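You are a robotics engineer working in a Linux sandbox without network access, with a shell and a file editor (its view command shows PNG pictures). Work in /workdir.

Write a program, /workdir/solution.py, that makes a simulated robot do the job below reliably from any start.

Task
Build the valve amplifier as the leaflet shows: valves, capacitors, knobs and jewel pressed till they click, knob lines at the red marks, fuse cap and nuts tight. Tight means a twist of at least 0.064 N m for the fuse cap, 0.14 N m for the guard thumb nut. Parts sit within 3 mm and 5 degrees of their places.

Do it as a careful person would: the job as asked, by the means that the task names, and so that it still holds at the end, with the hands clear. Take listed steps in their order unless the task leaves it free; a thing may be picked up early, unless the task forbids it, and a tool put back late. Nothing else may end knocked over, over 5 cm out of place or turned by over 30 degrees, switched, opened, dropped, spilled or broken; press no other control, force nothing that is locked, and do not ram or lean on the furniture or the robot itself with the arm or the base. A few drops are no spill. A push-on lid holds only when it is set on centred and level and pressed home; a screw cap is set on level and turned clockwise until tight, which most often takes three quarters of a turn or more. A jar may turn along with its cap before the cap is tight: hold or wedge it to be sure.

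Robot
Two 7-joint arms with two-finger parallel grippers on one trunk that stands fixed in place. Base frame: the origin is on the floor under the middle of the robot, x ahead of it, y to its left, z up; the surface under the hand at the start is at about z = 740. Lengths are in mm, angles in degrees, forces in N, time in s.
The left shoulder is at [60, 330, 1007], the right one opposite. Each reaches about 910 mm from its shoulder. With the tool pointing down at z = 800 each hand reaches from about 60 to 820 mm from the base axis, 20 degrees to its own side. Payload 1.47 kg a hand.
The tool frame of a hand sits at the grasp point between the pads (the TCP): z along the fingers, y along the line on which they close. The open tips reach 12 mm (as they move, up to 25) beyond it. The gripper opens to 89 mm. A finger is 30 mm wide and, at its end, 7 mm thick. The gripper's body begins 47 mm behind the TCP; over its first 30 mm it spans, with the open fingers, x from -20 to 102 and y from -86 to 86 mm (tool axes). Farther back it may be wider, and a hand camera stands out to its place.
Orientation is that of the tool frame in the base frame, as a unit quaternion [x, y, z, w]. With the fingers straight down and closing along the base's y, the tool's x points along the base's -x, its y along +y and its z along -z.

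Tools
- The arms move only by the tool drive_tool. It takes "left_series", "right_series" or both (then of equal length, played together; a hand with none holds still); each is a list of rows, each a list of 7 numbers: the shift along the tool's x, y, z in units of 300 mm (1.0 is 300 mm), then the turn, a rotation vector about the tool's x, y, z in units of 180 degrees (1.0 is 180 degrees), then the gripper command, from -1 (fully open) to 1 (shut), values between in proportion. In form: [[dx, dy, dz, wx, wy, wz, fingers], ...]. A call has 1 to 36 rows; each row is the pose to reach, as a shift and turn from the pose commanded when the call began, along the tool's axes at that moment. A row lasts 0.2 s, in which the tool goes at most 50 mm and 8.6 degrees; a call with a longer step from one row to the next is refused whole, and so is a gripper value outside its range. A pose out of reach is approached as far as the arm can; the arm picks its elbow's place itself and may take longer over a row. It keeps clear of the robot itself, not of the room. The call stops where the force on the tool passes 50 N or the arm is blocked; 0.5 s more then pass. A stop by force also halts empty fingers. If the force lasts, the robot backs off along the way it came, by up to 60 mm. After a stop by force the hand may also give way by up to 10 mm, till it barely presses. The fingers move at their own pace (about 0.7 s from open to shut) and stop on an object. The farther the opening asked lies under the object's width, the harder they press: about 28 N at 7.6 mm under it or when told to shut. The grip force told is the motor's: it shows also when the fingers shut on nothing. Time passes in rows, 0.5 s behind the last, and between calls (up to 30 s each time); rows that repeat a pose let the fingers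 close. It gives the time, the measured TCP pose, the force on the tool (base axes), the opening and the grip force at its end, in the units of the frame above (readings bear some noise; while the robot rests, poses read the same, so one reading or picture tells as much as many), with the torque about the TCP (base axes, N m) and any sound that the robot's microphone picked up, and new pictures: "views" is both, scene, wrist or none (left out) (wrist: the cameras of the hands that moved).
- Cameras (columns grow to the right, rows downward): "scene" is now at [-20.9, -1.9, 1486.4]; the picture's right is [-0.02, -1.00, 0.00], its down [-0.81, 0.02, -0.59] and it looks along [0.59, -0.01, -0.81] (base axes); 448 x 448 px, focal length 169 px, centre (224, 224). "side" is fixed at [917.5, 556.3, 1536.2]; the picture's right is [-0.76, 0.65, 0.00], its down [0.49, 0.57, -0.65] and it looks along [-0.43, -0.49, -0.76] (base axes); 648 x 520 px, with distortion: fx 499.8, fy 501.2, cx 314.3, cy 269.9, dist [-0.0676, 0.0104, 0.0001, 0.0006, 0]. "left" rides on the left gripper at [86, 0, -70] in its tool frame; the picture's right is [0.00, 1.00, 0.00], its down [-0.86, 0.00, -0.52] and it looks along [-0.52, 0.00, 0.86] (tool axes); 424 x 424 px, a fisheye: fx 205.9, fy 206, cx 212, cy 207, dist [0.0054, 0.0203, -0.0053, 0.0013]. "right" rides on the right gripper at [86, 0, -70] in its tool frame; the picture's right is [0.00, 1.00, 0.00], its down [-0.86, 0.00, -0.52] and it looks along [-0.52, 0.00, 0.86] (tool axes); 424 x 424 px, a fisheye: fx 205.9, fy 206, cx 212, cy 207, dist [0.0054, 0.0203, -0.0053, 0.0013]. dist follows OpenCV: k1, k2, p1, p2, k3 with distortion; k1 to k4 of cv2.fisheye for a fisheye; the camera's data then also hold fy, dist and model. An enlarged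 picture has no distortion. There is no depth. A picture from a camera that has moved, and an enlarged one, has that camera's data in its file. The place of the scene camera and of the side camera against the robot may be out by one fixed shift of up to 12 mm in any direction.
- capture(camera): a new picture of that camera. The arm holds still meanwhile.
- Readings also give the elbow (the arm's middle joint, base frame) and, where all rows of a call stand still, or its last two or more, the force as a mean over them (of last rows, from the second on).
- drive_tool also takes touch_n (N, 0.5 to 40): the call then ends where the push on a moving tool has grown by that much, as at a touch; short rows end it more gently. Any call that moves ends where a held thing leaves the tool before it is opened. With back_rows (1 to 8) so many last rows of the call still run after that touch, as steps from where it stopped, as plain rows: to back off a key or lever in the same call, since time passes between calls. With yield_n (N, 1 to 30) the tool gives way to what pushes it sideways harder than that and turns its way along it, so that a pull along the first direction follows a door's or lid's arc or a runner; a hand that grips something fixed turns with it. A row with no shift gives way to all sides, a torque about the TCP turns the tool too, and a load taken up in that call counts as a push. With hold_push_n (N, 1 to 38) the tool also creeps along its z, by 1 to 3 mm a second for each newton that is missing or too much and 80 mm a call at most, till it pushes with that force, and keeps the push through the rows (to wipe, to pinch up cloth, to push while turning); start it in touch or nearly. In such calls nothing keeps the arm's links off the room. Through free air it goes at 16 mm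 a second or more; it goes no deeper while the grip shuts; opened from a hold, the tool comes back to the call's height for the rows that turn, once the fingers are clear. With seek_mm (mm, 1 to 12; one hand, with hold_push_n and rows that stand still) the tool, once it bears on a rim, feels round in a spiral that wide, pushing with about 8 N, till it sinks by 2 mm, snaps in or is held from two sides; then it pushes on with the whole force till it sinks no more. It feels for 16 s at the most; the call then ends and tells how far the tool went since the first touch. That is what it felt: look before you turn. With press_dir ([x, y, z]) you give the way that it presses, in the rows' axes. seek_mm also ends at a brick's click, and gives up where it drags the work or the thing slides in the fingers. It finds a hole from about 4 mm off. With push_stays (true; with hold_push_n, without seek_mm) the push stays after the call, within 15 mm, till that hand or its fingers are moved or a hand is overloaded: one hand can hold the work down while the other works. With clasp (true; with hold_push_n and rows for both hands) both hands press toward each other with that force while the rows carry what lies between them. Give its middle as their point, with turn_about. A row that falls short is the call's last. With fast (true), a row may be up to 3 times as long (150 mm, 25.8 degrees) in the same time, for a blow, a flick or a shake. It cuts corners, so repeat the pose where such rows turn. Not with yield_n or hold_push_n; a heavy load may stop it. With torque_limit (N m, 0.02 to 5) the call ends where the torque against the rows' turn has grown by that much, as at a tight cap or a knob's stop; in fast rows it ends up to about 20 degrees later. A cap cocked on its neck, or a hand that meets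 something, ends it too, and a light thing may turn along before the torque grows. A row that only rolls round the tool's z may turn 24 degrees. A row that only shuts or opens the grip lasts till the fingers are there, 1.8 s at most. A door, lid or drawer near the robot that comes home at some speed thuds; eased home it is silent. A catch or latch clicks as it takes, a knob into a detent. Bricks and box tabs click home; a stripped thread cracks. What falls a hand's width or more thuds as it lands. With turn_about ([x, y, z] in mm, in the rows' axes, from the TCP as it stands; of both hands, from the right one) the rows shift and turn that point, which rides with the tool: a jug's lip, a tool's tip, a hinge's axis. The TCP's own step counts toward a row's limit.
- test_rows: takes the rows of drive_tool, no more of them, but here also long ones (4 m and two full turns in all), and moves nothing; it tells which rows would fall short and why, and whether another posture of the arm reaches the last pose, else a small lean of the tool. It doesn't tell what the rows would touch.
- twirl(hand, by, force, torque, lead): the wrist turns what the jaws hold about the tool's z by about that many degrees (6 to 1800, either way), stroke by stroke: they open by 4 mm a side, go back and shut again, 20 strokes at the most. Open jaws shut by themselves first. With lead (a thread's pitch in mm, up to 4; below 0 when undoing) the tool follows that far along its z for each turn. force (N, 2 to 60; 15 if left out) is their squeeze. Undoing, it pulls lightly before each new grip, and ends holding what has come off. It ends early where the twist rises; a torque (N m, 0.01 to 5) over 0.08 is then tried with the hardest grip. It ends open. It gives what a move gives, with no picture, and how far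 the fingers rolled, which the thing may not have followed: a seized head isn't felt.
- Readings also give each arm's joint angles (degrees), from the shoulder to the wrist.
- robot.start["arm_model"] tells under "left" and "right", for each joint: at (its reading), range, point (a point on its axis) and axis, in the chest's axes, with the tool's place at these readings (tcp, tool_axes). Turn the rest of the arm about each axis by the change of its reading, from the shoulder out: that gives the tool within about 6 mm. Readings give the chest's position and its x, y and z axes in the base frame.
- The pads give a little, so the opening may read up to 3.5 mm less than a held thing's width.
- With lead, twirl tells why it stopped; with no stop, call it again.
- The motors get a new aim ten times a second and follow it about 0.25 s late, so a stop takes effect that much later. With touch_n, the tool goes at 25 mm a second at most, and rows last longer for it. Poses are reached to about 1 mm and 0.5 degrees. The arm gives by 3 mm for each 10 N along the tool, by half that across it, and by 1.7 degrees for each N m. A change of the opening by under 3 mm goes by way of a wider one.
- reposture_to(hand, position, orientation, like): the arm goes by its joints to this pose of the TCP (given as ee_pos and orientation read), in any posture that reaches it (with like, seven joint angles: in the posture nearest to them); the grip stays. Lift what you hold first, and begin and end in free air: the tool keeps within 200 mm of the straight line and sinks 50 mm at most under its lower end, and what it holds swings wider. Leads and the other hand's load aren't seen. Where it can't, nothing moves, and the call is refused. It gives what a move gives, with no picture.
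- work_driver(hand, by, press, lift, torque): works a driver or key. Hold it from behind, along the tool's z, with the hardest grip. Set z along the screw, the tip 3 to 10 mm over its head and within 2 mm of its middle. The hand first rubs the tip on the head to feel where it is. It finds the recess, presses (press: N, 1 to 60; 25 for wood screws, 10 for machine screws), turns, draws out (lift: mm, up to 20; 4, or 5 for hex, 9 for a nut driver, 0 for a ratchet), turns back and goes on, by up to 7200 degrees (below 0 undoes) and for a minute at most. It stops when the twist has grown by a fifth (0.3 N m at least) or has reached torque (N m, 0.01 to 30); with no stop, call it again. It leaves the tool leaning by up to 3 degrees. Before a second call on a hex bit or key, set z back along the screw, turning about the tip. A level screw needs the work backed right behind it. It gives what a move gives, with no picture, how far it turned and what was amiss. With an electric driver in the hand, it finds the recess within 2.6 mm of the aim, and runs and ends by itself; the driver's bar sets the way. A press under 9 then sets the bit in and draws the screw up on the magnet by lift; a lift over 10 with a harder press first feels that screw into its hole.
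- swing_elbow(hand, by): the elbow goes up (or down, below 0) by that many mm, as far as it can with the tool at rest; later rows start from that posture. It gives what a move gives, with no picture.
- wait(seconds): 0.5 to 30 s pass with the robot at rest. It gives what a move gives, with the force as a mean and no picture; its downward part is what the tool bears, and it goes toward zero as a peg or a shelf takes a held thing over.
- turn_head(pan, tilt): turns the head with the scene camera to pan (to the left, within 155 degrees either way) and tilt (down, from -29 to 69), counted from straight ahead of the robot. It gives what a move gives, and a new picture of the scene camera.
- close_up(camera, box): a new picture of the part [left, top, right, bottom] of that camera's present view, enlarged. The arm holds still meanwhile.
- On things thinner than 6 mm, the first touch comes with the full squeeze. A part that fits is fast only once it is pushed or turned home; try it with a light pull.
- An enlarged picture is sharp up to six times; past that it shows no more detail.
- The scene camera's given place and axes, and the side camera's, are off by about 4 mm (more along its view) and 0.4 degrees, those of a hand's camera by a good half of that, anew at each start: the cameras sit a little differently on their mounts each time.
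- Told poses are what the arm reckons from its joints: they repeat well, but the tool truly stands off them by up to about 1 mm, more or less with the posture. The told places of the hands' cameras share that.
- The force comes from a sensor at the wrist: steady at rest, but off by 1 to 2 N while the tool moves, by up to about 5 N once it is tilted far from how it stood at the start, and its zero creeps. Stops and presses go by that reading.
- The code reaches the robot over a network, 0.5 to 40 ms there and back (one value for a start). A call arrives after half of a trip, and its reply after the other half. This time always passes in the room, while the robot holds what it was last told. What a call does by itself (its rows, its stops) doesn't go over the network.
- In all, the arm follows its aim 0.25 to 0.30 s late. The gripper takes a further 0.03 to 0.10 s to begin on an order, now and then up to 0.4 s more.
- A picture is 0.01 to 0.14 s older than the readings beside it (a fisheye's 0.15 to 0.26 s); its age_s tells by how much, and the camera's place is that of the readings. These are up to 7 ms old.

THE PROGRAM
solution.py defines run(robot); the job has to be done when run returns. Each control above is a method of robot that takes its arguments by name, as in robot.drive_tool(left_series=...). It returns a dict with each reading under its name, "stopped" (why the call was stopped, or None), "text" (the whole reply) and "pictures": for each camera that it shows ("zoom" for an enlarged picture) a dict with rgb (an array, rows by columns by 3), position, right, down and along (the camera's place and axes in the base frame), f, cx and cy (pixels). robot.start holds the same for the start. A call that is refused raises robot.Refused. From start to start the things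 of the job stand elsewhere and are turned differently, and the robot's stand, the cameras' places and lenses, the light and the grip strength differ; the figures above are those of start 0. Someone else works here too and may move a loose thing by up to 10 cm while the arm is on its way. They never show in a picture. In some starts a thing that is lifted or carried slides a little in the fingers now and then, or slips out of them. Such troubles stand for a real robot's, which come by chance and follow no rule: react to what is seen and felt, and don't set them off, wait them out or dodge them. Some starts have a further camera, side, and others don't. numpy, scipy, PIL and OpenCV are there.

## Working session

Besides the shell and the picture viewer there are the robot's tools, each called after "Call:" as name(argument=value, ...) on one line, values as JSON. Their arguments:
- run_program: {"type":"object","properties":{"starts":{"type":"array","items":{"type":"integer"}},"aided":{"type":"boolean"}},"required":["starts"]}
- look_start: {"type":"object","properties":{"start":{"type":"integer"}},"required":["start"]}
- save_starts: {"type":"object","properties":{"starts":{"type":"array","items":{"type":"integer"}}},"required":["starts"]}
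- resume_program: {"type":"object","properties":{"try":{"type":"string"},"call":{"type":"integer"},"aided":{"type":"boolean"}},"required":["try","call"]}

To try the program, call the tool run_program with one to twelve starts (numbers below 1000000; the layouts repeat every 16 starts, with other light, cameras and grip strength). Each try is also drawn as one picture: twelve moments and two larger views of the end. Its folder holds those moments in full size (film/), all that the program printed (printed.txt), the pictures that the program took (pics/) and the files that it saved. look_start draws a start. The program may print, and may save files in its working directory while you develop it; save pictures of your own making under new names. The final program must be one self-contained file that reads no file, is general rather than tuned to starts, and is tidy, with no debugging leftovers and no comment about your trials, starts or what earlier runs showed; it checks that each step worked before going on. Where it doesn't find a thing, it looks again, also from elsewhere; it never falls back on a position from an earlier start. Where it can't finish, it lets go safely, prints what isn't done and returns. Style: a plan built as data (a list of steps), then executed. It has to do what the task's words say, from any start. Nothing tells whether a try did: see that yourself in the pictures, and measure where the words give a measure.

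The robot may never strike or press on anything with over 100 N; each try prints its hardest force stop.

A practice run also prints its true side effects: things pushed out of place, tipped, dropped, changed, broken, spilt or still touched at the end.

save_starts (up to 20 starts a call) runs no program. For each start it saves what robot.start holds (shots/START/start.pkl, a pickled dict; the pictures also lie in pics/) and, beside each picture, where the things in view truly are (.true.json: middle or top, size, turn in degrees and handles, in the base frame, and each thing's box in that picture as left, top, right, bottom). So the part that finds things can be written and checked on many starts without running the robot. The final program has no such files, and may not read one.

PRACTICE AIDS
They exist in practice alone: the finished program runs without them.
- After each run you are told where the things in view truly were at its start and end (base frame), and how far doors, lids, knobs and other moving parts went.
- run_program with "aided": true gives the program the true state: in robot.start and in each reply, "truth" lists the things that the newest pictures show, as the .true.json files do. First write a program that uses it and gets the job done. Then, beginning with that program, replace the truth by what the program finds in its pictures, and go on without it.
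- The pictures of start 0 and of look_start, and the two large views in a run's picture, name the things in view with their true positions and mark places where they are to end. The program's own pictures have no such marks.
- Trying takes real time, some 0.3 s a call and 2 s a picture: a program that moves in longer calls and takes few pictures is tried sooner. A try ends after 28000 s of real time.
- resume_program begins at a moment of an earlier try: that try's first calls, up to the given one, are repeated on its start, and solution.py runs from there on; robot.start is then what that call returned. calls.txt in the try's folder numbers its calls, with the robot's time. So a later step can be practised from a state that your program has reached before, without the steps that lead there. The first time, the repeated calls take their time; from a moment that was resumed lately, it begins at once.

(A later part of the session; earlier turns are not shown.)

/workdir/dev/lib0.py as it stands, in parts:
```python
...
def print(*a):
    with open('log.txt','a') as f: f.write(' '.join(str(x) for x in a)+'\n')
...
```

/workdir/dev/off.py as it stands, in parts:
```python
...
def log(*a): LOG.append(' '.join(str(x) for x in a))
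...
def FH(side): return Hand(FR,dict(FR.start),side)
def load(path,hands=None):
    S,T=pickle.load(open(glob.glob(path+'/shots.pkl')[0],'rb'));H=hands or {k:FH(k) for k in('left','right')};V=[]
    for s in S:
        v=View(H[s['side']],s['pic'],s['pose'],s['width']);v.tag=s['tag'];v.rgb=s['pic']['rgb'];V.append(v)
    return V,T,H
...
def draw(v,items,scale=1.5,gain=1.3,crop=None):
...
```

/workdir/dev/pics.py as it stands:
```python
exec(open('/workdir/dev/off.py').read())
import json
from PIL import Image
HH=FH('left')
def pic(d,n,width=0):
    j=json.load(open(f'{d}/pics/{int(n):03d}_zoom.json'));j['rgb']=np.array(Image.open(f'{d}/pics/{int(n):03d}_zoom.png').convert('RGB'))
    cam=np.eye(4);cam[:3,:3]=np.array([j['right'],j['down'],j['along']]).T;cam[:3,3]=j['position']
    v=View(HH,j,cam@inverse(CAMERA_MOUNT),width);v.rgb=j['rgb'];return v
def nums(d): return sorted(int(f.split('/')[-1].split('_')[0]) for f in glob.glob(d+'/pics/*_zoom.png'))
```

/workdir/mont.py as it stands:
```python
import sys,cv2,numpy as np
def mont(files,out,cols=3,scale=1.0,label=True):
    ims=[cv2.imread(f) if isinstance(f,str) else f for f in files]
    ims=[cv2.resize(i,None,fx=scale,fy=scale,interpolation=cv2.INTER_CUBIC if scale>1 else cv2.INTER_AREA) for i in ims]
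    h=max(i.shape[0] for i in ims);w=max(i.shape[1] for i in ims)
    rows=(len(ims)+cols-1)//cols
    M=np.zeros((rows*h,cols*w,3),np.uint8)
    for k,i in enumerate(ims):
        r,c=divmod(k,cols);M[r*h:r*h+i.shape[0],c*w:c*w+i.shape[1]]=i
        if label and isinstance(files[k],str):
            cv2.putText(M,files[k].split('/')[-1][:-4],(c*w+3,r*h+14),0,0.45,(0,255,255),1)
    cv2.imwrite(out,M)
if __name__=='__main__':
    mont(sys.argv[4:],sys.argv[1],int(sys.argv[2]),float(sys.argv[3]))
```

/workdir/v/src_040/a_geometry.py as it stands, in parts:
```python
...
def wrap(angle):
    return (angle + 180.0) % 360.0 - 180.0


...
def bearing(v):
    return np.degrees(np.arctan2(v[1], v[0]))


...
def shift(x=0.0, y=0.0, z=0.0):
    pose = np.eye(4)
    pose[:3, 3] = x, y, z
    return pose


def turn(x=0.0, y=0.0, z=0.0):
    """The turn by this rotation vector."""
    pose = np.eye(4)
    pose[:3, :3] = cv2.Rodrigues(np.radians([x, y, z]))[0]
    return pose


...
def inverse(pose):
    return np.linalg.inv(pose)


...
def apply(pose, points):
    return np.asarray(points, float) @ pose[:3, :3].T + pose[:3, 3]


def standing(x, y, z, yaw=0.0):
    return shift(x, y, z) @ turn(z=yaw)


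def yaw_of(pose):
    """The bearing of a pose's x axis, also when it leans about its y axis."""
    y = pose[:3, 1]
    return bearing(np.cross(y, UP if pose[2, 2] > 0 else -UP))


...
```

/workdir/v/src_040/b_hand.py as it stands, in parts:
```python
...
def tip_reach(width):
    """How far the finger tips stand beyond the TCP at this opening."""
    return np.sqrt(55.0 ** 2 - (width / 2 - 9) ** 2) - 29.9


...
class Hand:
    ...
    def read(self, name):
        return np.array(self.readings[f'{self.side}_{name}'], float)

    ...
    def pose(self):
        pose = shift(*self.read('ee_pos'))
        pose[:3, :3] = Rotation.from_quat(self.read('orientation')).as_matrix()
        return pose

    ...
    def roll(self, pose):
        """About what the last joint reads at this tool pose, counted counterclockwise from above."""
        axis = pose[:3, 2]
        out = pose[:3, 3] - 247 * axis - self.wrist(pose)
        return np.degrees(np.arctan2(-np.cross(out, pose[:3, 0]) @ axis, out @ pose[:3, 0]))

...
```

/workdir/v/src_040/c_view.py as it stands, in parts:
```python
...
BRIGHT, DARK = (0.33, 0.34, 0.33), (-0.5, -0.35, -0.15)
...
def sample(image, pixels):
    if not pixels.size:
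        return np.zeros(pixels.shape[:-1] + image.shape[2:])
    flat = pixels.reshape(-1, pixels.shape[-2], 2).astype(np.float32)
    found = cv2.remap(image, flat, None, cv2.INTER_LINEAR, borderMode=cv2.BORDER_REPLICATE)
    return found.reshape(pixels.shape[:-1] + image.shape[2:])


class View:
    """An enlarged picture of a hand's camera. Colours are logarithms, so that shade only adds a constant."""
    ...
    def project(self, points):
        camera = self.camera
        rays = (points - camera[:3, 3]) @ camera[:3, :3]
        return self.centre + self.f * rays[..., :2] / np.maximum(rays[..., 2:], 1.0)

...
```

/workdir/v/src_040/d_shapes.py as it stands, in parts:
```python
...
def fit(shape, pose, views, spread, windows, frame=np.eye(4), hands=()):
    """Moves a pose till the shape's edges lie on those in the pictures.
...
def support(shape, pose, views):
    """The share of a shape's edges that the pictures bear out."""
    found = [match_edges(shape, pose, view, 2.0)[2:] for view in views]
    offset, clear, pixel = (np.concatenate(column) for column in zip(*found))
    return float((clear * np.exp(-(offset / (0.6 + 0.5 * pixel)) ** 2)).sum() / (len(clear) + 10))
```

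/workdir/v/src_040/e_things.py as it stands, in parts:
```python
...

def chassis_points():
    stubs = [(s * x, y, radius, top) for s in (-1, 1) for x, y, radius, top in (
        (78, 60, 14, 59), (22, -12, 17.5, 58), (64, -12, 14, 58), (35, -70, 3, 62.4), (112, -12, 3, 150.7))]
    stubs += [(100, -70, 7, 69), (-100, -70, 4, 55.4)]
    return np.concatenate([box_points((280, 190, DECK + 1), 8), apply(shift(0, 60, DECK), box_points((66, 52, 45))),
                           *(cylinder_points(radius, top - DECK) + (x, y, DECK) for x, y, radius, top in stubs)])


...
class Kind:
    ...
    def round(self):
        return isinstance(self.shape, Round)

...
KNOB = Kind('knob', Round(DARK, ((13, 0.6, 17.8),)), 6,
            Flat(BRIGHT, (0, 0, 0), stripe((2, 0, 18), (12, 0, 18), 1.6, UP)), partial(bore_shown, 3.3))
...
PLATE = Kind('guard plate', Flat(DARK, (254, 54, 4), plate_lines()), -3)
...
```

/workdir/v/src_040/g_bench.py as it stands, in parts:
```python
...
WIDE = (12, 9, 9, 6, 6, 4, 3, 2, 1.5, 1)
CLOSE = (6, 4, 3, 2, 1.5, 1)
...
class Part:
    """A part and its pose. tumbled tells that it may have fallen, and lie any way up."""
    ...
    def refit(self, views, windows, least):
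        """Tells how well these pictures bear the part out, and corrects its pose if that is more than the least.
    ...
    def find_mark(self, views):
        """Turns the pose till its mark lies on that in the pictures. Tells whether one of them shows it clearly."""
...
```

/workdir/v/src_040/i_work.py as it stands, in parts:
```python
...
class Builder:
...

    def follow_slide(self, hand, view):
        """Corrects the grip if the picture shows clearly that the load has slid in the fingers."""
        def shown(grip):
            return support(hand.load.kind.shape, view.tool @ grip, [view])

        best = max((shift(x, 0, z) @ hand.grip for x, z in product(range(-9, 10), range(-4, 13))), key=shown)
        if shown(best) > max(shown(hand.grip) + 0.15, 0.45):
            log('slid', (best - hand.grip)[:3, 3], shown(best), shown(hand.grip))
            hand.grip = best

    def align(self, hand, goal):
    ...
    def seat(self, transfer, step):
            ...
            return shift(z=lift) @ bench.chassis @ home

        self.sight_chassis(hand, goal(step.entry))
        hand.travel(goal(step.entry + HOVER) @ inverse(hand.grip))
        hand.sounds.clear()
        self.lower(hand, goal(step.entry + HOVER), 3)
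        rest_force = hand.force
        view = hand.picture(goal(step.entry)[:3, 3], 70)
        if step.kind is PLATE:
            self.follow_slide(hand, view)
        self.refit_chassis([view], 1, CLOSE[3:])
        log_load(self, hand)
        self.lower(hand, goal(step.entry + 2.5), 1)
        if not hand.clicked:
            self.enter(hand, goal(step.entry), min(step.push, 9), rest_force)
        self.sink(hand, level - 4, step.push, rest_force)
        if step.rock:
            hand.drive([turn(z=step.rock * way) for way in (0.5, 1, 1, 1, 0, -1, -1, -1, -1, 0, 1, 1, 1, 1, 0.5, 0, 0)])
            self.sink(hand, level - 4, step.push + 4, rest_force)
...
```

```bash
cd /workdir && cat > dev/t47.py <<'E'
exec(open('/workdir/dev/pics.py').read())
d='runs/040_start90'
for nums_,xy,yaw in ((761,764,768),(585,-310),172),((798,801,804),(596,-264),-70):
    V=[pic(d,n,36) for n in nums_];p=Part(KNOB,standing(*xy,746,yaw+90));print(p.refit(V,WIDE,0),p.pose[:3,3]);q=Part(KNOB,p.pose);q.find_mark(V);print('all',wrap(yaw_of(q.pose)-yaw-90))
    for v in V:
        q=Part(KNOB,p.pose);q.refit([v],CLOSE,0);ok=q.find_mark([v]);g=inverse(v.tool)@q.pose
        print(ok,q.pose[:3,3],'err',round(wrap(yaw_of(q.pose)-yaw-90),1),'in tool',round(bearing(g[:3,0]),1),g[:3,3],support(KNOB.mark,q.pose,[v]))
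ims=[]
for n,a in (780,180),(816,-150),(777,180),(812,-150):
    v=pic(d,n,25);g=shift(0,0,tip_reach(26)+6)@turn(z=a)@turn(x=180)
    q=Part(KNOB,v.tool@g);print(n,support(KNOB.shape,q.pose,[v]),q.refit([v],CLOSE,0));ok=q.find_mark([v]);g=inverse(v.tool)@q.pose
    print(ok,'in tool',round(bearing(g[:3,0]),1),g[:3,3],support(KNOB.mark,q.pose,[v]))
    ims.append(draw(v,[(KNOB.shape,q.pose),(KNOB.mark,q.pose)],3,2.0,500) if n in(780,816) else None)
cv2.imwrite('v/a.png',np.hstack(ims[:2]))
E
OMP_NUM_THREADS=1 python3 dev/t47.py
```

```text
0.37201212300573605 [ 583.54 -309.45  745.98]
all -2.121962295479932
True [ 582.97 -309.48  745.97] err -0.2 in tool 164.9 [  0.17  -1.4  219.29] 0.49180146718102413
True [ 587.1  -309.3   745.97] err 1.5 in tool -36.6 [-25.8   -1.36 219.05] 0.48830100646801383
True [ 583.48 -309.25  745.97] err 0.8 in tool 179.8 [-0.63 -1.54 54.57] 0.4682738961613837
0.3658042461715977 [ 597.59 -263.67  745.98]
all 1.257251556088704
True [ 593.57 -263.76  745.96] err -0.1 in tool 45.7 [  0.31  -1.92 219.46] 0.4932889753308925
True [ 598.   -263.2   745.96] err 1.9 in tool -149.9 [-28.34  -1.37 218.12] 0.4877345011740662
True [ 597.62 -264.48  745.97] err 1.4 in tool -151.5 [-0.91 -2.45 53.99] 0.47338319302113857
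780 0.1416124448987332 0.43220144202273775
True in tool 173.8 [ 0.91 -2.69 30.97] 0.41506293765468716
816 0.09971235290625244 0.3488527086694521
True in tool -141.8 [ 2.35 -2.57 30.98] 0.44428556411988335
777 0.21244404190387114 0.48540365421613224
True in tool 173.9 [ 0.58 -2.53 30.98] 0.3999445619902915
812 0.10757103431033598 0.39207608491039564
True in tool -142.2 [ 2.22 -2.57 30.96] 0.3946379997064341
```

View /workdir/v/a.png

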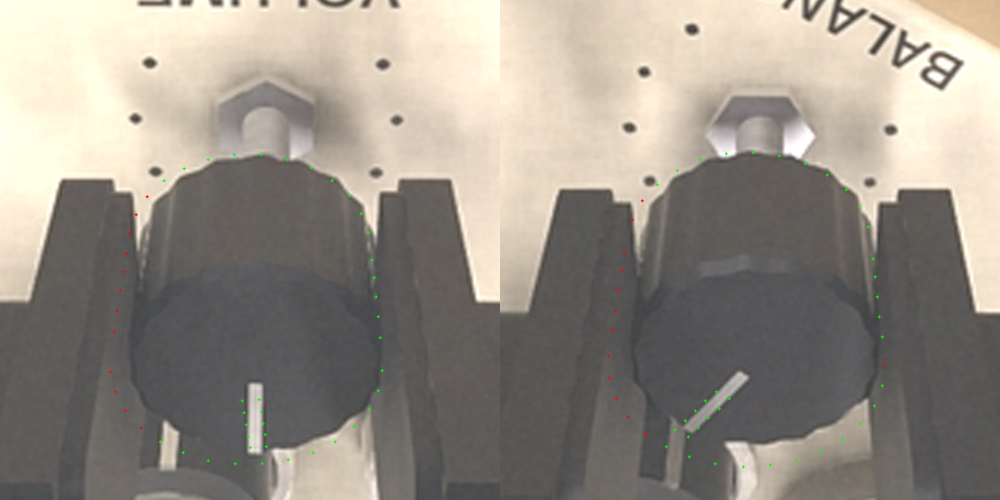

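```bash
cd /workdir && cat > dev/t48.py <<'E'
exec(open('/workdir/dev/off.py').read())
def turn_seen(mark,pose,view):
    guesses = [shift(x, y) @ pose @ turn(z=angle) for x, y, angle in product((-2, 2), (-2, 2), (-10, 10))]
    seen = max((fit(mark, guess, [view], (3, 3, 0, 0, 0, 20), (3, 2, 1.5, 1, 1)) for guess in guesses),
               key=lambda pose: support(mark, pose, [view]))
    return wrap(yaw_of(seen) - yaw_of(pose)), support(mark, seen, [view]), (seen-pose)[:3,3]
E_=[]
for f in sorted(glob.glob('runs/0*/log.txt')):
    d=f[:-8];knob=False
    for l in open(f):
        if l.startswith('transfer'): knob=l.startswith('transfer knob') and ' True ' in l
        if l.rstrip().endswith(' picture'): n=int(l.split()[0][1:])
        if knob and l.startswith('chassis'):
            try: s=pickle.load(open(f'{d}/shots/{n:04d}.pkl','rb'))
            except Exception: continue
            if not s['load'] or s['pose'][2,3]>880: continue
            h=FH(s['side']);h.camera=s['camera'];v=View(h,s['pic'],s['pose'],s['width']);pose=v.tool@s['load'][1]
            T=[t for t in s['truth'] or [] if t['name'].endswith('knob') and np.linalg.norm(t['centre']-pose[:3,3])<30]
            true=wrap(T[0]['yaw']+90-yaw_of(pose)) if T else np.nan
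            t0=time.time();a,sc,dd=turn_seen(KNOB.mark,pose,v);a2=turn_seen(KNOB.mark,shift(z=-3)@pose@turn(z=14),v)
            print(d[5:],n,f'grip {bearing(s["load"][1][:3,0]):.0f} true {true:.1f} seen {a:.1f} sup {sc:.2f}',dd[:2],f'perturbed {a2[0]+14:.1f} {a2[1]:.2f} {time.time()-t0:.1f}s');E_.append(a-true)
E_=np.array(E_);E_=E_[np.isfinite(E_)];print(len(E_),E_.mean(),E_.std(),abs(E_).max())
E
OMP_NUM_THREADS=1 timeout 250 python3 dev/t48.py
```

```text
020_start32 653 grip 180 true nan seen -0.9 sup 0.49 [ 0.1  -0.86] perturbed 0.4 0.50 0.0s
020_start32 689 grip -165 true 0.1 seen 0.2 sup 0.50 [-1.79  2.12] perturbed -0.7 0.50 0.0s
020_start33 595 grip 150 true nan seen -0.0 sup 0.49 [ 2.04 -0.38] perturbed 1.1 0.48 0.0s
020_start33 633 grip -15 true 0.3 seen 0.2 sup 0.49 [-2.02 -0.06] perturbed -1.1 0.49 0.0s
020_start34 921 grip 180 true nan seen -1.2 sup 0.49 [-2.2   1.79] perturbed 0.2 0.49 0.0s
020_start34 957 grip -165 true -0.0 seen -0.1 sup 0.48 [-2.28  1.68] perturbed 1.9 0.49 0.0s
020_start35 573 grip -180 true 0.2 seen 1.7 sup 0.49 [-0.19  1.03] perturbed 0.5 0.49 0.0s
020_start35 609 grip -165 true -1.0 seen -0.4 sup 0.50 [-1.2   2.32] perturbed -0.7 0.50 0.0s
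020_start37 819 grip 165 true nan seen -0.6 sup 0.49 [-0.91  2.46] perturbed -0.3 0.49 0.0s
020_start37 855 grip -165 true -0.1 seen -1.2 sup 0.49 [-1.41  2.24] perturbed 0.4 0.50 0.0s
021_start38 616 grip -45 true -1.4 seen -1.5 sup 0.50 [-1.38  0.6 ] perturbed -0.8 0.50 0.0s
021_start38 654 grip -15 true -1.1 seen -1.3 sup 0.48 [-1.1  -0.02] perturbed 0.3 0.48 0.0s
021_start39 746 grip -180 true nan seen -0.3 sup 0.48 [-0.22 -2.16] perturbed 0.8 0.49 0.0s
021_start39 795 grip -165 true 1.3 seen 1.1 sup 0.49 [0.09 1.88] perturbed 0.8 0.49 0.0s
021_start40 545 grip 165 true 0.1 seen -0.0 sup 0.49 [ 0.76 -2.42] perturbed -0.7 0.49 0.0s
021_start40 583 grip 180 true nan seen -0.6 sup 0.49 [ 1.08 -2.31] perturbed 0.3 0.49 0.0s
021_start41 635 grip 165 true nan seen -1.1 sup 0.49 [ 1.79 -2.21] perturbed -0.8 0.50 0.0s
021_start41 673 grip -15 true -0.5 seen -0.4 sup 0.49 [-1.79  2.21] perturbed 0.2 0.50 0.0s
021_start42 581 grip 180 true nan seen 0.9 sup 0.49 [0.12 0.95] perturbed 0.9 0.49 0.0s
021_start42 632 grip -150 true -0.7 seen -0.1 sup 0.50 [ 0.35 -1.15] perturbed 0.2 0.50 0.0s
021_start43 615 grip 165 true nan seen -0.3 sup 0.50 [-1.52 -2.18] perturbed 0.2 0.50 0.0s
021_start43 653 grip 60 true 2.2 seen 2.7 sup 0.50 [-0.34  1.48] perturbed 2.5 0.50 0.0s
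021_start44 715 grip 180 true nan seen -0.7 sup 0.50 [0.28 0.65] perturbed -0.7 0.50 0.0s
021_start44 753 grip -165 true -0.9 seen -0.9 sup 0.50 [-1.07 -2.58] perturbed -0.5 0.49 0.0s
021_start45 660 grip 165 true nan seen -0.7 sup 0.49 [ 2.16 -0.24] perturbed 1.5 0.44 0.0s
021_start45 698 grip -15 true -1.6 seen -1.7 sup 0.49 [-1.78  0.16] perturbed -1.6 0.50 0.0s
025_start42 581 grip 180 true nan seen -1.9 sup 0.49 [-0.26 -0.77] perturbed 0.4 0.50 0.0s
025_start42 636 grip -150 true -0.8 seen -0.9 sup 0.50 [ 0.42 -1.15] perturbed -0.8 0.49 0.0s
034_start32 622 grip 180 true nan seen 0.3 sup 0.50 [-0.3   1.88] perturbed 0.1 0.50 0.0s
034_start32 659 grip -150 true 5.6 seen 4.6 sup 0.50 [-1.65  2.01] perturbed 5.7 0.40 0.0s
034_start35 1023 grip 15 true 0.9 seen 0.4 sup 0.50 [-0.03 -2.37] perturbed 0.8 0.50 0.0s
034_start35 1064 grip -165 true -0.1 seen 0.0 sup 0.49 [-0.16  1.65] perturbed 0.8 0.50 0.0s
034_start38 917 grip 180 true -1.0 seen -1.4 sup 0.49 [ 1.88 -0.04] perturbed -0.1 0.49 0.0s
034_start38 956 grip -15 true -0.4 seen -0.3 sup 0.49 [-2.06  0.43] perturbed -0.8 0.49 0.0s
034_start41 668 grip 165 true nan seen 0.8 sup 0.49 [-2.05  1.95] perturbed -0.3 0.49 0.0s
034_start41 705 grip -15 true -0.2 seen -2.5 sup 0.49 [0.34 0.47] perturbed 0.1 0.49 0.0s
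034_start44 2392 grip -165 true nan seen -0.3 sup 0.50 [ 0.73 -0.19] perturbed 0.5 0.50 0.0s
034_start44 2430 grip -165 true -0.1 seen -0.6 sup 0.50 [ 0.78 -0.25] perturbed 0.6 0.50 0.0s
034_start45 3098 grip 165 true nan seen -0.7 sup 0.49 [ 2.15 -0.39] perturbed 0.6 0.50 0.0s
034_start45 3136 grip -15 true -0.3 seen -0.5 sup 0.49 [-1.78  0.34] perturbed -0.8 0.49 0.0s
24 -0.13095205772585317 0.6733575451247353 2.230988445115287
```

```bash
cd /workdir && python3 - <<'E'
s=open('dev/t48.py').read()
a=s.index('def turn_seen');b=s.index('E_=[]')
s=s[:a]+'''def turn_seen(mark,pose,view):
    lines = [fit(mark, shift(x, y) @ pose @ turn(z=angle), [view], (3, 3, 0, 0, 0, 20), CLOSE[2:])
             for x, y, angle in product((-2, 0, 2), (-2, 0, 2), (-12, 0, 12))]
    turns = [wrap(yaw_of(line) - yaw_of(pose)) for line in lines if support(mark, line, [view]) > 0.42]
    return np.median(turns) if turns else np.nan,len(turns),np.array([np.ptp(turns) if turns else 0,0])
'''+s[b:]
open('dev/t48.py','w').write(s)
E
cat >> dev/t48.py <<'E'
exec(open('/workdir/dev/pics.py').read())
for n,a in (780,180),(816,-150):
    v=pic('runs/040_start90',n,25);g=shift(0,-1.5,tip_reach(26)+1)@turn(z=a)@turn(x=180);print(n,turn_seen(KNOB.mark,v.tool@g,v))
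E
OMP_NUM_THREADS=1 timeout 250 python3 dev/t48.py
```

```text
020_start32 653 grip 180 true nan seen 0.4 sup 22.00 [2.78 0.  ] perturbed 1.0 8.00 0.1s
020_start32 689 grip -165 true 0.1 seen -0.3 sup 18.00 [3.86 0.  ] perturbed -0.1 3.00 0.1s
020_start33 595 grip 150 true nan seen 0.3 sup 18.00 [3.79 0.  ] perturbed 1.2 5.00 0.1s
020_start33 633 grip -15 true 0.3 seen -0.4 sup 27.00 [5.86 0.  ] perturbed 0.0 8.00 0.1s
020_start34 921 grip 180 true nan seen -0.2 sup 16.00 [4.12 0.  ] perturbed 0.7 3.00 0.1s
020_start34 957 grip -165 true -0.0 seen -0.6 sup 19.00 [6.42 0.  ] perturbed 2.0 4.00 0.1s
020_start35 573 grip -180 true 0.2 seen 0.2 sup 19.00 [4.99 0.  ] perturbed 0.8 5.00 0.1s
020_start35 609 grip -165 true -1.0 seen -0.8 sup 18.00 [5.92 0.  ] perturbed 0.4 6.00 0.1s
020_start37 819 grip 165 true nan seen -0.3 sup 19.00 [3.83 0.  ] perturbed 0.8 4.00 0.1s
020_start37 855 grip -165 true -0.1 seen -0.1 sup 20.00 [6.22 0.  ] perturbed 1.3 6.00 0.1s
021_start38 616 grip -45 true -1.4 seen -0.6 sup 23.00 [4.39 0.  ] perturbed 0.9 12.00 0.1s
021_start38 654 grip -15 true -1.1 seen -0.6 sup 19.00 [6.22 0.  ] perturbed 0.7 6.00 0.1s
021_start39 746 grip -180 true nan seen 0.1 sup 18.00 [2.1 0. ] perturbed 0.7 5.00 0.1s
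021_start39 795 grip -165 true 1.3 seen 0.8 sup 24.00 [5.22 0.  ] perturbed 1.3 8.00 0.1s
021_start40 545 grip 165 true 0.1 seen 0.1 sup 17.00 [3.91 0.  ] perturbed 0.6 5.00 0.1s
021_start40 583 grip 180 true nan seen 0.7 sup 17.00 [5.16 0.  ] perturbed 0.5 2.00 0.1s
021_start41 635 grip 165 true nan seen -0.2 sup 21.00 [5.7 0. ] perturbed -0.1 2.00 0.1s
021_start41 673 grip -15 true -0.5 seen -0.1 sup 22.00 [4.82 0.  ] perturbed 0.9 8.00 0.2s
021_start42 581 grip 180 true nan seen -0.2 sup 22.00 [3.05 0.  ] perturbed 0.2 5.00 0.2s
021_start42 632 grip -150 true -0.7 seen -0.1 sup 20.00 [4.8 0. ] perturbed 1.3 6.00 0.1s
021_start43 615 grip 165 true nan seen -0.4 sup 19.00 [3.77 0.  ] perturbed -0.0 5.00 0.1s
021_start43 653 grip 60 true 2.2 seen 1.9 sup 25.00 [5.82 0.  ] perturbed 1.7 9.00 0.1s
021_start44 715 grip 180 true nan seen -2.1 sup 19.00 [5.49 0.  ] perturbed -1.2 4.00 0.1s
021_start44 753 grip -165 true -0.9 seen -0.6 sup 17.00 [4.58 0.  ] perturbed 0.9 3.00 0.1s
021_start45 660 grip 165 true nan seen -0.3 sup 17.00 [3.48 0.  ] perturbed 1.8 4.00 0.1s
021_start45 698 grip -15 true -1.6 seen -1.6 sup 21.00 [3.79 0.  ] perturbed -0.9 8.00 0.1s
025_start42 581 grip 180 true nan seen -0.0 sup 20.00 [6.19 0.  ] perturbed -0.0 5.00 0.1s
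025_start42 636 grip -150 true -0.8 seen -0.8 sup 15.00 [3.12 0.  ] perturbed 1.4 3.00 0.1s
034_start32 622 grip 180 true nan seen 0.8 sup 23.00 [4.92 0.  ] perturbed 1.1 8.00 0.1s
034_start32 659 grip -150 true 5.6 seen 4.3 sup 14.00 [4.89 0.  ] perturbed nan 0.00 0.1s
034_start35 1023 grip 15 true 0.9 seen 0.9 sup 25.00 [5.84 0.  ] perturbed 1.5 12.00 0.1s
034_start35 1064 grip -165 true -0.1 seen 0.4 sup 15.00 [2.85 0.  ] perturbed 0.5 8.00 0.1s
034_start38 917 grip 180 true -1.0 seen -0.5 sup 18.00 [1.92 0.  ] perturbed -0.2 7.00 0.1s
034_start38 956 grip -15 true -0.4 seen -0.5 sup 18.00 [3.2 0. ] perturbed 1.0 8.00 0.1s
034_start41 668 grip 165 true nan seen -0.8 sup 22.00 [6.17 0.  ] perturbed 0.6 10.00 0.1s
034_start41 705 grip -15 true -0.2 seen -0.3 sup 22.00 [4.2 0. ] perturbed 1.0 9.00 0.1s
034_start44 2392 grip -165 true nan seen 0.2 sup 21.00 [4.16 0.  ] perturbed 1.7 8.00 0.1s
034_start44 2430 grip -165 true -0.1 seen -0.2 sup 21.00 [5.4 0. ] perturbed 0.3 4.00 0.1s
034_start45 3098 grip 165 true nan seen -0.3 sup 18.00 [4.46 0.  ] perturbed 0.6 5.00 0.1s
034_start45 3136 grip -15 true -0.3 seen -0.9 sup 25.00 [4.26 0.  ] perturbed 0.3 14.00 0.1s
24 -0.02901601109798631 0.48137187963079087 1.2288235909528993
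780 (np.float64(-5.745461089421482), 2, array([2.21, 0.  ]))
816 (np.float64(32.71932945462089), 1, array([0., 0.]))
```

```bash
cd /workdir && cat > dev/t49.py <<'E'
exec(open('/workdir/dev/pics.py').read())
from scipy.stats import siegelslopes
def line_turn(pose, view):
    along, across = np.mgrid[-2:16:0.5, -7:7:0.1]
    light = sample(view.colours, view.project(apply(pose, np.dstack([along, across, 0 * along + 18])))) @ BRIGHT
    ridge = light - np.maximum(np.roll(light, 18, 1), np.roll(light, -18, 1))
    ridge *= abs(across) < 5
    _, labels, sizes, _ = cv2.connectedComponentsWithStats(np.uint8(ridge > 0.5*ridge.max()))
    line = labels == 1 + sizes[1:, cv2.CC_STAT_AREA].argmax()
    rows = line.any(1)
    middles = (across * ridge * line).sum(1)[rows] / (ridge * line).sum(1)[rows]
    return np.degrees(np.arctan(siegelslopes(middles[2:-2], along[rows, 0][2:-2])[0])), rows.sum() / 2, ridge.max()
E_=[];P=[];rng=np.random.default_rng(0)
for f in sorted(glob.glob('runs/0*/log.txt')):
    d=f[:-8];knob=False
    for l in open(f):
        if l.startswith('transfer'): knob=l.startswith('transfer knob') and ' True ' in l
        if l.rstrip().endswith(' picture'): n=int(l.split()[0][1:])
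        if knob and l.startswith('chassis'):
            try: s=pickle.load(open(f'{d}/shots/{n:04d}.pkl','rb'))
            except Exception: continue
            if not s['load'] or s['pose'][2,3]>880: continue
            h=FH(s['side']);h.camera=s['camera'];v=View(h,s['pic'],s['pose'],s['width']);pose=v.tool@s['load'][1]
            T=[t for t in s['truth'] or [] if t['name'].endswith('knob') and np.linalg.norm(t['centre']-pose[:3,3])<30]
            true=wrap(T[0]['yaw']+90-yaw_of(pose)) if T else np.nan
            a,ln,c=line_turn(pose,v);pe=[]
            for _ in range(10):
                b=rng.uniform(-14,14);r=line_turn(shift(*rng.uniform(-1,1,3)*(1.5,1.5,3))@pose@turn(z=b),v);pe.append(r[0]+b-a);P.append((r[0]+b-a,r[1],r[2]))
            print(d[5:],n,f'grip {bearing(s["load"][1][:3,0]):.0f} true {true:.1f} seen {a:.1f} len {ln} c {c:.2f} perturbed {abs(np.array(pe)).max():.1f}');E_.append(a-true)
E_=np.array(E_);E_=E_[np.isfinite(E_)];print(len(E_),E_.mean(),E_.std(),abs(E_).max());P=np.array(P);print(P[np.argsort(-abs(P[:,0]))[:8]],P[:,1].min(),P[:,1].max())
for n,a in (780,180),(816,-150):
    v=pic('runs/040_start90',n,25);g=shift(0,-1.5,tip_reach(26)+1)@turn(z=a)@turn(x=180);print(n,line_turn(v.tool@g,v),tip_reach(26))
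print(s['load'][1])
E
OMP_NUM_THREADS=1 timeout 250 python3 dev/t49.py
```

```text
020_start32 653 grip 180 true nan seen 0.2 len 9.5 c 0.54 perturbed 0.4
020_start32 689 grip -165 true 0.1 seen -0.6 len 10.5 c 0.59 perturbed 1.2
020_start33 595 grip 150 true nan seen 0.4 len 10.0 c 0.69 perturbed 5.6
020_start33 633 grip -15 true 0.3 seen 1.0 len 11.0 c 0.42 perturbed 0.3
020_start34 921 grip 180 true nan seen -1.1 len 9.5 c 0.64 perturbed 0.6
020_start34 957 grip -165 true -0.0 seen -0.1 len 10.5 c 0.51 perturbed 0.5
020_start35 573 grip -180 true 0.2 seen 0.3 len 10.0 c 0.65 perturbed 0.7
020_start35 609 grip -165 true -1.0 seen -0.9 len 10.5 c 0.62 perturbed 0.2
020_start37 819 grip 165 true nan seen 0.1 len 10.5 c 0.77 perturbed 0.3
020_start37 855 grip -165 true -0.1 seen -0.0 len 10.5 c 0.71 perturbed 0.3
021_start38 616 grip -45 true -1.4 seen -1.6 len 10.5 c 0.56 perturbed 3.4
021_start38 654 grip -15 true -1.1 seen -1.1 len 10.0 c 0.30 perturbed 0.3
021_start39 746 grip -180 true nan seen 0.0 len 10.0 c 0.57 perturbed 0.2
021_start39 795 grip -165 true 1.3 seen 0.9 len 10.0 c 0.64 perturbed 0.2
021_start40 545 grip 165 true 0.1 seen -0.2 len 10.5 c 0.62 perturbed 0.5
021_start40 583 grip 180 true nan seen 0.1 len 10.0 c 0.62 perturbed 0.4
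021_start41 635 grip 165 true nan seen -0.3 len 10.5 c 0.60 perturbed 0.3
021_start41 673 grip -15 true -0.5 seen -0.2 len 10.0 c 0.56 perturbed 0.4
021_start42 581 grip 180 true nan seen -0.1 len 10.0 c 0.72 perturbed 0.4
021_start42 632 grip -150 true -0.7 seen -0.1 len 10.0 c 0.59 perturbed 0.3
021_start43 615 grip 165 true nan seen 0.1 len 10.5 c 0.64 perturbed 0.4
021_start43 653 grip 60 true 2.2 seen 2.6 len 10.0 c 0.43 perturbed 0.3
021_start44 715 grip 180 true nan seen -1.1 len 9.5 c 0.65 perturbed 0.3
021_start44 753 grip -165 true -0.9 seen -0.9 len 10.5 c 0.67 perturbed 0.3
021_start45 660 grip 165 true nan seen 0.0 len 10.5 c 0.68 perturbed 0.2
021_start45 698 grip -15 true -1.6 seen -1.7 len 10.0 c 0.62 perturbed 0.2
025_start42 581 grip 180 true nan seen -0.3 len 9.5 c 0.70 perturbed 0.4
025_start42 636 grip -150 true -0.8 seen -1.0 len 9.5 c 0.59 perturbed 1.1
034_start32 622 grip 180 true nan seen -0.0 len 10.0 c 0.70 perturbed 0.6
034_start32 659 grip -150 true 5.6 seen 4.9 len 10.5 c 0.63 perturbed 7.0
034_start35 1023 grip 15 true 0.9 seen 0.6 len 10.5 c 0.90 perturbed 0.3
034_start35 1064 grip -165 true -0.1 seen 0.0 len 10.5 c 0.78 perturbed 0.2
034_start38 917 grip 180 true -1.0 seen -0.2 len 10.0 c 0.51 perturbed 0.5
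034_start38 956 grip -15 true -0.4 seen -0.2 len 10.5 c 0.54 perturbed 0.5
034_start41 668 grip 165 true nan seen -0.5 len 10.0 c 0.61 perturbed 0.2
034_start41 705 grip -15 true -0.2 seen -0.6 len 10.5 c 0.55 perturbed 0.3
034_start44 2392 grip -165 true nan seen 0.3 len 10.0 c 0.62 perturbed 5.8
034_start44 2430 grip -165 true -0.1 seen -0.1 len 8.5 c 0.63 perturbed 3.1
034_start45 3098 grip 165 true nan seen -0.5 len 10.0 c 0.69 perturbed 0.3
034_start45 3136 grip -15 true -0.3 seen -0.1 len 10.5 c 0.69 perturbed 0.3
24 0.0015204863237770715 0.37119379601221486 0.7405809191175095
[[-6.95  7.5   0.55]
 [-5.76  9.    0.62]
 [ 5.58  6.5   0.68]
 [-3.36  7.    0.52]
 [-3.12  8.5   0.61]
 [-1.15 10.    0.72]
 [-1.07 10.    0.6 ]
 [ 0.72  9.    0.64]] 6.5 11.5
780 (np.float64(-1.3095262951237252), np.float64(6.0), np.float64(0.7173827791213983)) 24.954352607609913
816 (np.float64(22.155939301437378), np.float64(4.0), np.float64(0.52864432811737)) 24.954352607609913
[[ 0.97 -0.26 -0.   -0.04]
 [-0.26 -0.97 -0.    0.  ]
 [-0.    0.   -1.   30.98]
 [ 0.    0.    0.    1.  ]]
```

```bash
cd /workdir && python3 - <<'E'
s=open('dev/t49.py').read()
a=s.index('def line_turn');b=s.index('E_=[]')
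s=s[:a]+'''def line_turn(pose, view):
    top = np.mgrid[-3:17:0.5, -9:9:0.1, 18:19].reshape(3, 40, 180).transpose(1, 2, 0)
    light = sample(view.colours, view.project(apply(pose, top))) @ BRIGHT
    ridge = (light - np.maximum(np.roll(light, 18, 1), np.roll(light, -18, 1))) * (abs(top[..., 1]) < 7)
    _, labels, sizes, _ = cv2.connectedComponentsWithStats(np.uint8(ridge >= 0.4 * ridge.max()))
    weights = ridge * (labels == 1 + sizes[1:, cv2.CC_STAT_AREA].argmax())
    rows = np.flatnonzero(weights.any(1))[2:-2]
    if len(rows) < 10: return np.nan,len(rows),0
    x, y, _ = np.einsum('ij,ijk->ki', weights[rows], top[rows]) / weights[rows].sum(1)
    slope, offset = np.polyfit(x, y, 1)
    res=np.std(y - slope * x)
    return np.degrees(np.arctan(slope)) if res<0.1 else np.nan, len(rows), res
'''+s[b:]
s=s.replace("g=shift(0,-1.5,tip_reach(26)+1)","g=shift(-0.7,-2,31)").replace("print(P[np.argsort","print(np.isnan(P[:,0]).mean());print(P[np.argsort")
open('dev/t49.py','w').write(s)
E
OMP_NUM_THREADS=1 timeout 250 python3 dev/t49.py
```

```text
020_start32 653 grip 180 true nan seen 0.4 len 16 c 0.02 perturbed 0.2
020_start32 689 grip -165 true 0.1 seen -0.6 len 17 c 0.02 perturbed 0.4
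020_start33 595 grip 150 true nan seen 0.4 len 16 c 0.01 perturbed 0.3
020_start33 633 grip -15 true 0.3 seen 0.4 len 18 c 0.04 perturbed 0.2
020_start34 921 grip 180 true nan seen -0.6 len 16 c 0.02 perturbed 0.4
020_start34 957 grip -165 true -0.0 seen 0.3 len 17 c 0.02 perturbed 0.2
020_start35 573 grip -180 true 0.2 seen 0.5 len 17 c 0.02 perturbed 0.3
020_start35 609 grip -165 true -1.0 seen -1.0 len 17 c 0.02 perturbed 0.3
020_start37 819 grip 165 true nan seen -0.2 len 18 c 0.01 perturbed 0.2
020_start37 855 grip -165 true -0.1 seen 0.1 len 17 c 0.02 perturbed 0.2
021_start38 616 grip -45 true -1.4 seen -1.7 len 17 c 0.01 perturbed 0.2
021_start38 654 grip -15 true -1.1 seen -1.1 len 17 c 0.02 perturbed 0.2
021_start39 746 grip -180 true nan seen -0.0 len 16 c 0.01 perturbed 0.2
021_start39 795 grip -165 true 1.3 seen 0.8 len 17 c 0.02 perturbed 0.1
021_start40 545 grip 165 true 0.1 seen 0.1 len 17 c 0.02 perturbed 0.3
021_start40 583 grip 180 true nan seen 0.3 len 16 c 0.01 perturbed 0.2
021_start41 635 grip 165 true nan seen -0.4 len 17 c 0.02 perturbed 0.3
021_start41 673 grip -15 true -0.5 seen -0.8 len 17 c 0.01 perturbed 0.3
021_start42 581 grip 180 true nan seen -0.4 len 16 c 0.01 perturbed 0.3
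021_start42 632 grip -150 true -0.7 seen -0.1 len 16 c 0.01 perturbed 0.2
021_start43 615 grip 165 true nan seen -0.3 len 17 c 0.01 perturbed 0.3
021_start43 653 grip 60 true 2.2 seen 2.3 len 17 c 0.03 perturbed 0.1
021_start44 715 grip 180 true nan seen -0.9 len 15 c 0.03 perturbed 0.2
021_start44 753 grip -165 true -0.9 seen -1.1 len 17 c 0.02 perturbed 0.2
021_start45 660 grip 165 true nan seen -0.0 len 17 c 0.01 perturbed 0.1
021_start45 698 grip -15 true -1.6 seen -1.7 len 17 c 0.02 perturbed 0.1
025_start42 581 grip 180 true nan seen -0.1 len 15 c 0.00 perturbed 0.2
025_start42 636 grip -150 true -0.8 seen -1.1 len 16 c 0.02 perturbed 0.2
034_start32 622 grip 180 true nan seen -0.0 len 16 c 0.01 perturbed 0.3
034_start32 659 grip -150 true 5.6 seen 4.9 len 17 c 0.01 perturbed 0.2
034_start35 1023 grip 15 true 0.9 seen 0.9 len 17 c 0.02 perturbed 0.3
034_start35 1064 grip -165 true -0.1 seen -0.1 len 17 c 0.01 perturbed 0.2
034_start38 917 grip 180 true -1.0 seen -0.3 len 16 c 0.01 perturbed 0.3
034_start38 956 grip -15 true -0.4 seen -0.4 len 18 c 0.02 perturbed 0.2
034_start41 668 grip 165 true nan seen -0.5 len 17 c 0.01 perturbed 0.2
034_start41 705 grip -15 true -0.2 seen -0.3 len 17 c 0.01 perturbed 0.4
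034_start44 2392 grip -165 true nan seen 0.3 len 16 c 0.03 perturbed 0.2
034_start44 2430 grip -165 true -0.1 seen -0.1 len 15 c 0.03 perturbed 0.2
034_start45 3098 grip 165 true nan seen -0.1 len 17 c 0.02 perturbed 0.3
034_start45 3136 grip -15 true -0.3 seen -0.2 len 17 c 0.02 perturbed 0.1
24 -0.03182858452038756 0.3255370757852979 0.712267384463618
0.0
[[-0.41 17.    0.01]
 [-0.38 16.    0.02]
 [-0.35 15.    0.02]
 [-0.35 17.    0.01]
 [ 0.33 18.    0.03]
 [-0.33 16.    0.02]
 [ 0.32 17.    0.05]
 [-0.31 17.    0.01]] 14.0 19.0
780 (np.float64(-1.2800153158224759), 15, np.float64(0.0135601802986052)) 24.954352607609913
816 (np.float64(-7.050056343302884), 15, np.float64(0.019325789545194472)) 24.954352607609913
[[ 0.97 -0.26 -0.   -0.04]
 [-0.26 -0.97 -0.    0.  ]
 [-0.    0.   -1.   30.98]
 [ 0.    0.    0.    1.  ]]
```

```bash
cd /workdir && python3 - <<'E'
def sub(f,a,b):
    s=open(f).read();assert s.count(a)==1,(f,a);open(f,'w').write(s.replace(a,b))
sub('src/e_things.py','''def chassis_points():
''','''def line_turn(pose, view):
    """How far the line on a knob's top is turned from this pose's x axis; zero if the picture does not show it."""
    top = np.moveaxis(np.mgrid[-3:17:0.5, -9:9:0.1, 18:19][..., 0], 0, 2)
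    light = sample(view.colours, view.project(apply(pose, top))) @ BRIGHT
    ridge = (light - np.maximum(np.roll(light, 18, 1), np.roll(light, -18, 1))) * (abs(top[..., 1]) < 7)
    _, labels, sizes, _ = cv2.connectedComponentsWithStats(np.uint8(ridge >= 0.4 * ridge.max()))
    weights = ridge * (labels == 1 + sizes[1:, cv2.CC_STAT_AREA].argmax())
    rows = np.flatnonzero(weights.any(1))[2:-2]
    if len(rows) < 12:
        return 0.0
    x, y, _ = np.einsum('ij,ijk->ki', weights[rows], top[rows]) / weights[rows].sum(1)
    slope = np.polyfit(x, y, 1)[0]
    return np.degrees(np.arctan(slope)) if np.std(y - slope * x) < 0.1 else 0.0


def chassis_points():
''')
sub('src/i_work.py','''        if step.kind is PLATE:
            self.follow_slide(hand, view)
        self.refit''','''        self.check_grip(hand, view)
        self.refit''')
sub('src/i_work.py','''    def follow_slide(self, hand, view):
        """Corrects the grip if the picture shows clearly that the load has slid in the fingers."""
        def shown(grip):
            return support(hand.load.kind.shape, view.tool @ grip, [view])

        best = max((shift(x, 0, z) @ hand.grip for x, z in product(range(-9, 10), range(-4, 13))), key=shown)
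        if shown(best) > max(shown(hand.grip) + 0.15, 0.45):
            log('slid', (best - hand.grip)[:3, 3], shown(best), shown(hand.grip))
            hand.grip = best
''','''    def check_grip(self, hand, view):
        """Corrects the grip if the picture shows that a knob has turned in the fingers, or that the plate has slid."""
        def shown(grip):
            return support(PLATE.shape, view.tool @ grip, [view])

        if hand.load.kind is KNOB:
            log('line', line_turn(view.tool @ hand.grip, view))
            hand.grip = hand.grip @ turn(z=line_turn(view.tool @ hand.grip, view))
        elif hand.load.kind is PLATE:
            best = max((shift(x, 0, z) @ hand.grip for x, z in product(range(-9, 10), range(-4, 13))), key=shown)
            if shown(best) > max(shown(hand.grip) + 0.15, 0.45):
                log('slid', (best - hand.grip)[:3, 3], shown(best), shown(hand.grip))
                hand.grip = best
''')
s=open('dev/t49.py').read()
a=s.index('def line_turn');b=s.index('E_=[]')
open('dev/t50.py','w').write(s[:a]+'_lt=line_turn\ndef line_turn(p,v): return _lt(p,v),0,0\n'+s[b:]+'''
v.colours[:]=1.0;print('blank',_lt(v.tool@g,v));v.colours[:]=rng.normal(size=v.colours.shape);print('noise',_lt(v.tool@g,v))
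''')
E
OMP_NUM_THREADS=1 python3 dev/t50.py | tail -n 20; python3 build.py; cp solution.py v/final_041.py; cp -r src v/src_041; grep -n "log" solution.py
```

```text
034_start45 3098 grip 165 true nan seen -0.1 len 0 c 0.00 perturbed 0.3
034_start45 3136 grip -15 true -0.3 seen -0.2 len 0 c 0.00 perturbed 0.1
24 -0.03182858452038756 0.3255370757852979 0.712267384463618
0.0
[[-0.41  0.    0.  ]
 [-0.38  0.    0.  ]
 [-0.35  0.    0.  ]
 [-0.35  0.    0.  ]
 [ 0.33  0.    0.  ]
 [-0.33  0.    0.  ]
 [ 0.32  0.    0.  ]
 [-0.31  0.    0.  ]] 0.0 0.0
780 (np.float64(-1.2800153158224759), 0, 0) 24.954352607609913
816 (np.float64(-7.050056343302884), 0, 0) 24.954352607609913
[[ 0.97 -0.26 -0.   -0.04]
 [-0.26 -0.97 -0.    0.  ]
 [-0.    0.   -1.   30.98]
 [ 0.    0.    0.    1.  ]]
blank 0.0
noise 0.0
1825 lines; longest 120
324:    """An enlarged picture of a hand's camera. Colours are logarithms, so that shade only adds a constant."""
331:        self.colours = cv2.GaussianBlur(np.log(picture['rgb'].astype(np.float32) + 10), (0, 0), 0.8)
822:        contrast = cv2.morphologyEx(view.toned(tone), cv2.MORPH_GRADIENT, np.ones((across, across)))
993:        patches = cv2.morphologyEx(np.uint8(~(bare | known)), cv2.MORPH_CLOSE, disc(21))
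994:        _, labels, sizes, _ = cv2.connectedComponentsWithStats(cv2.morphologyEx(patches, cv2.MORPH_OPEN, disc(18)))
```

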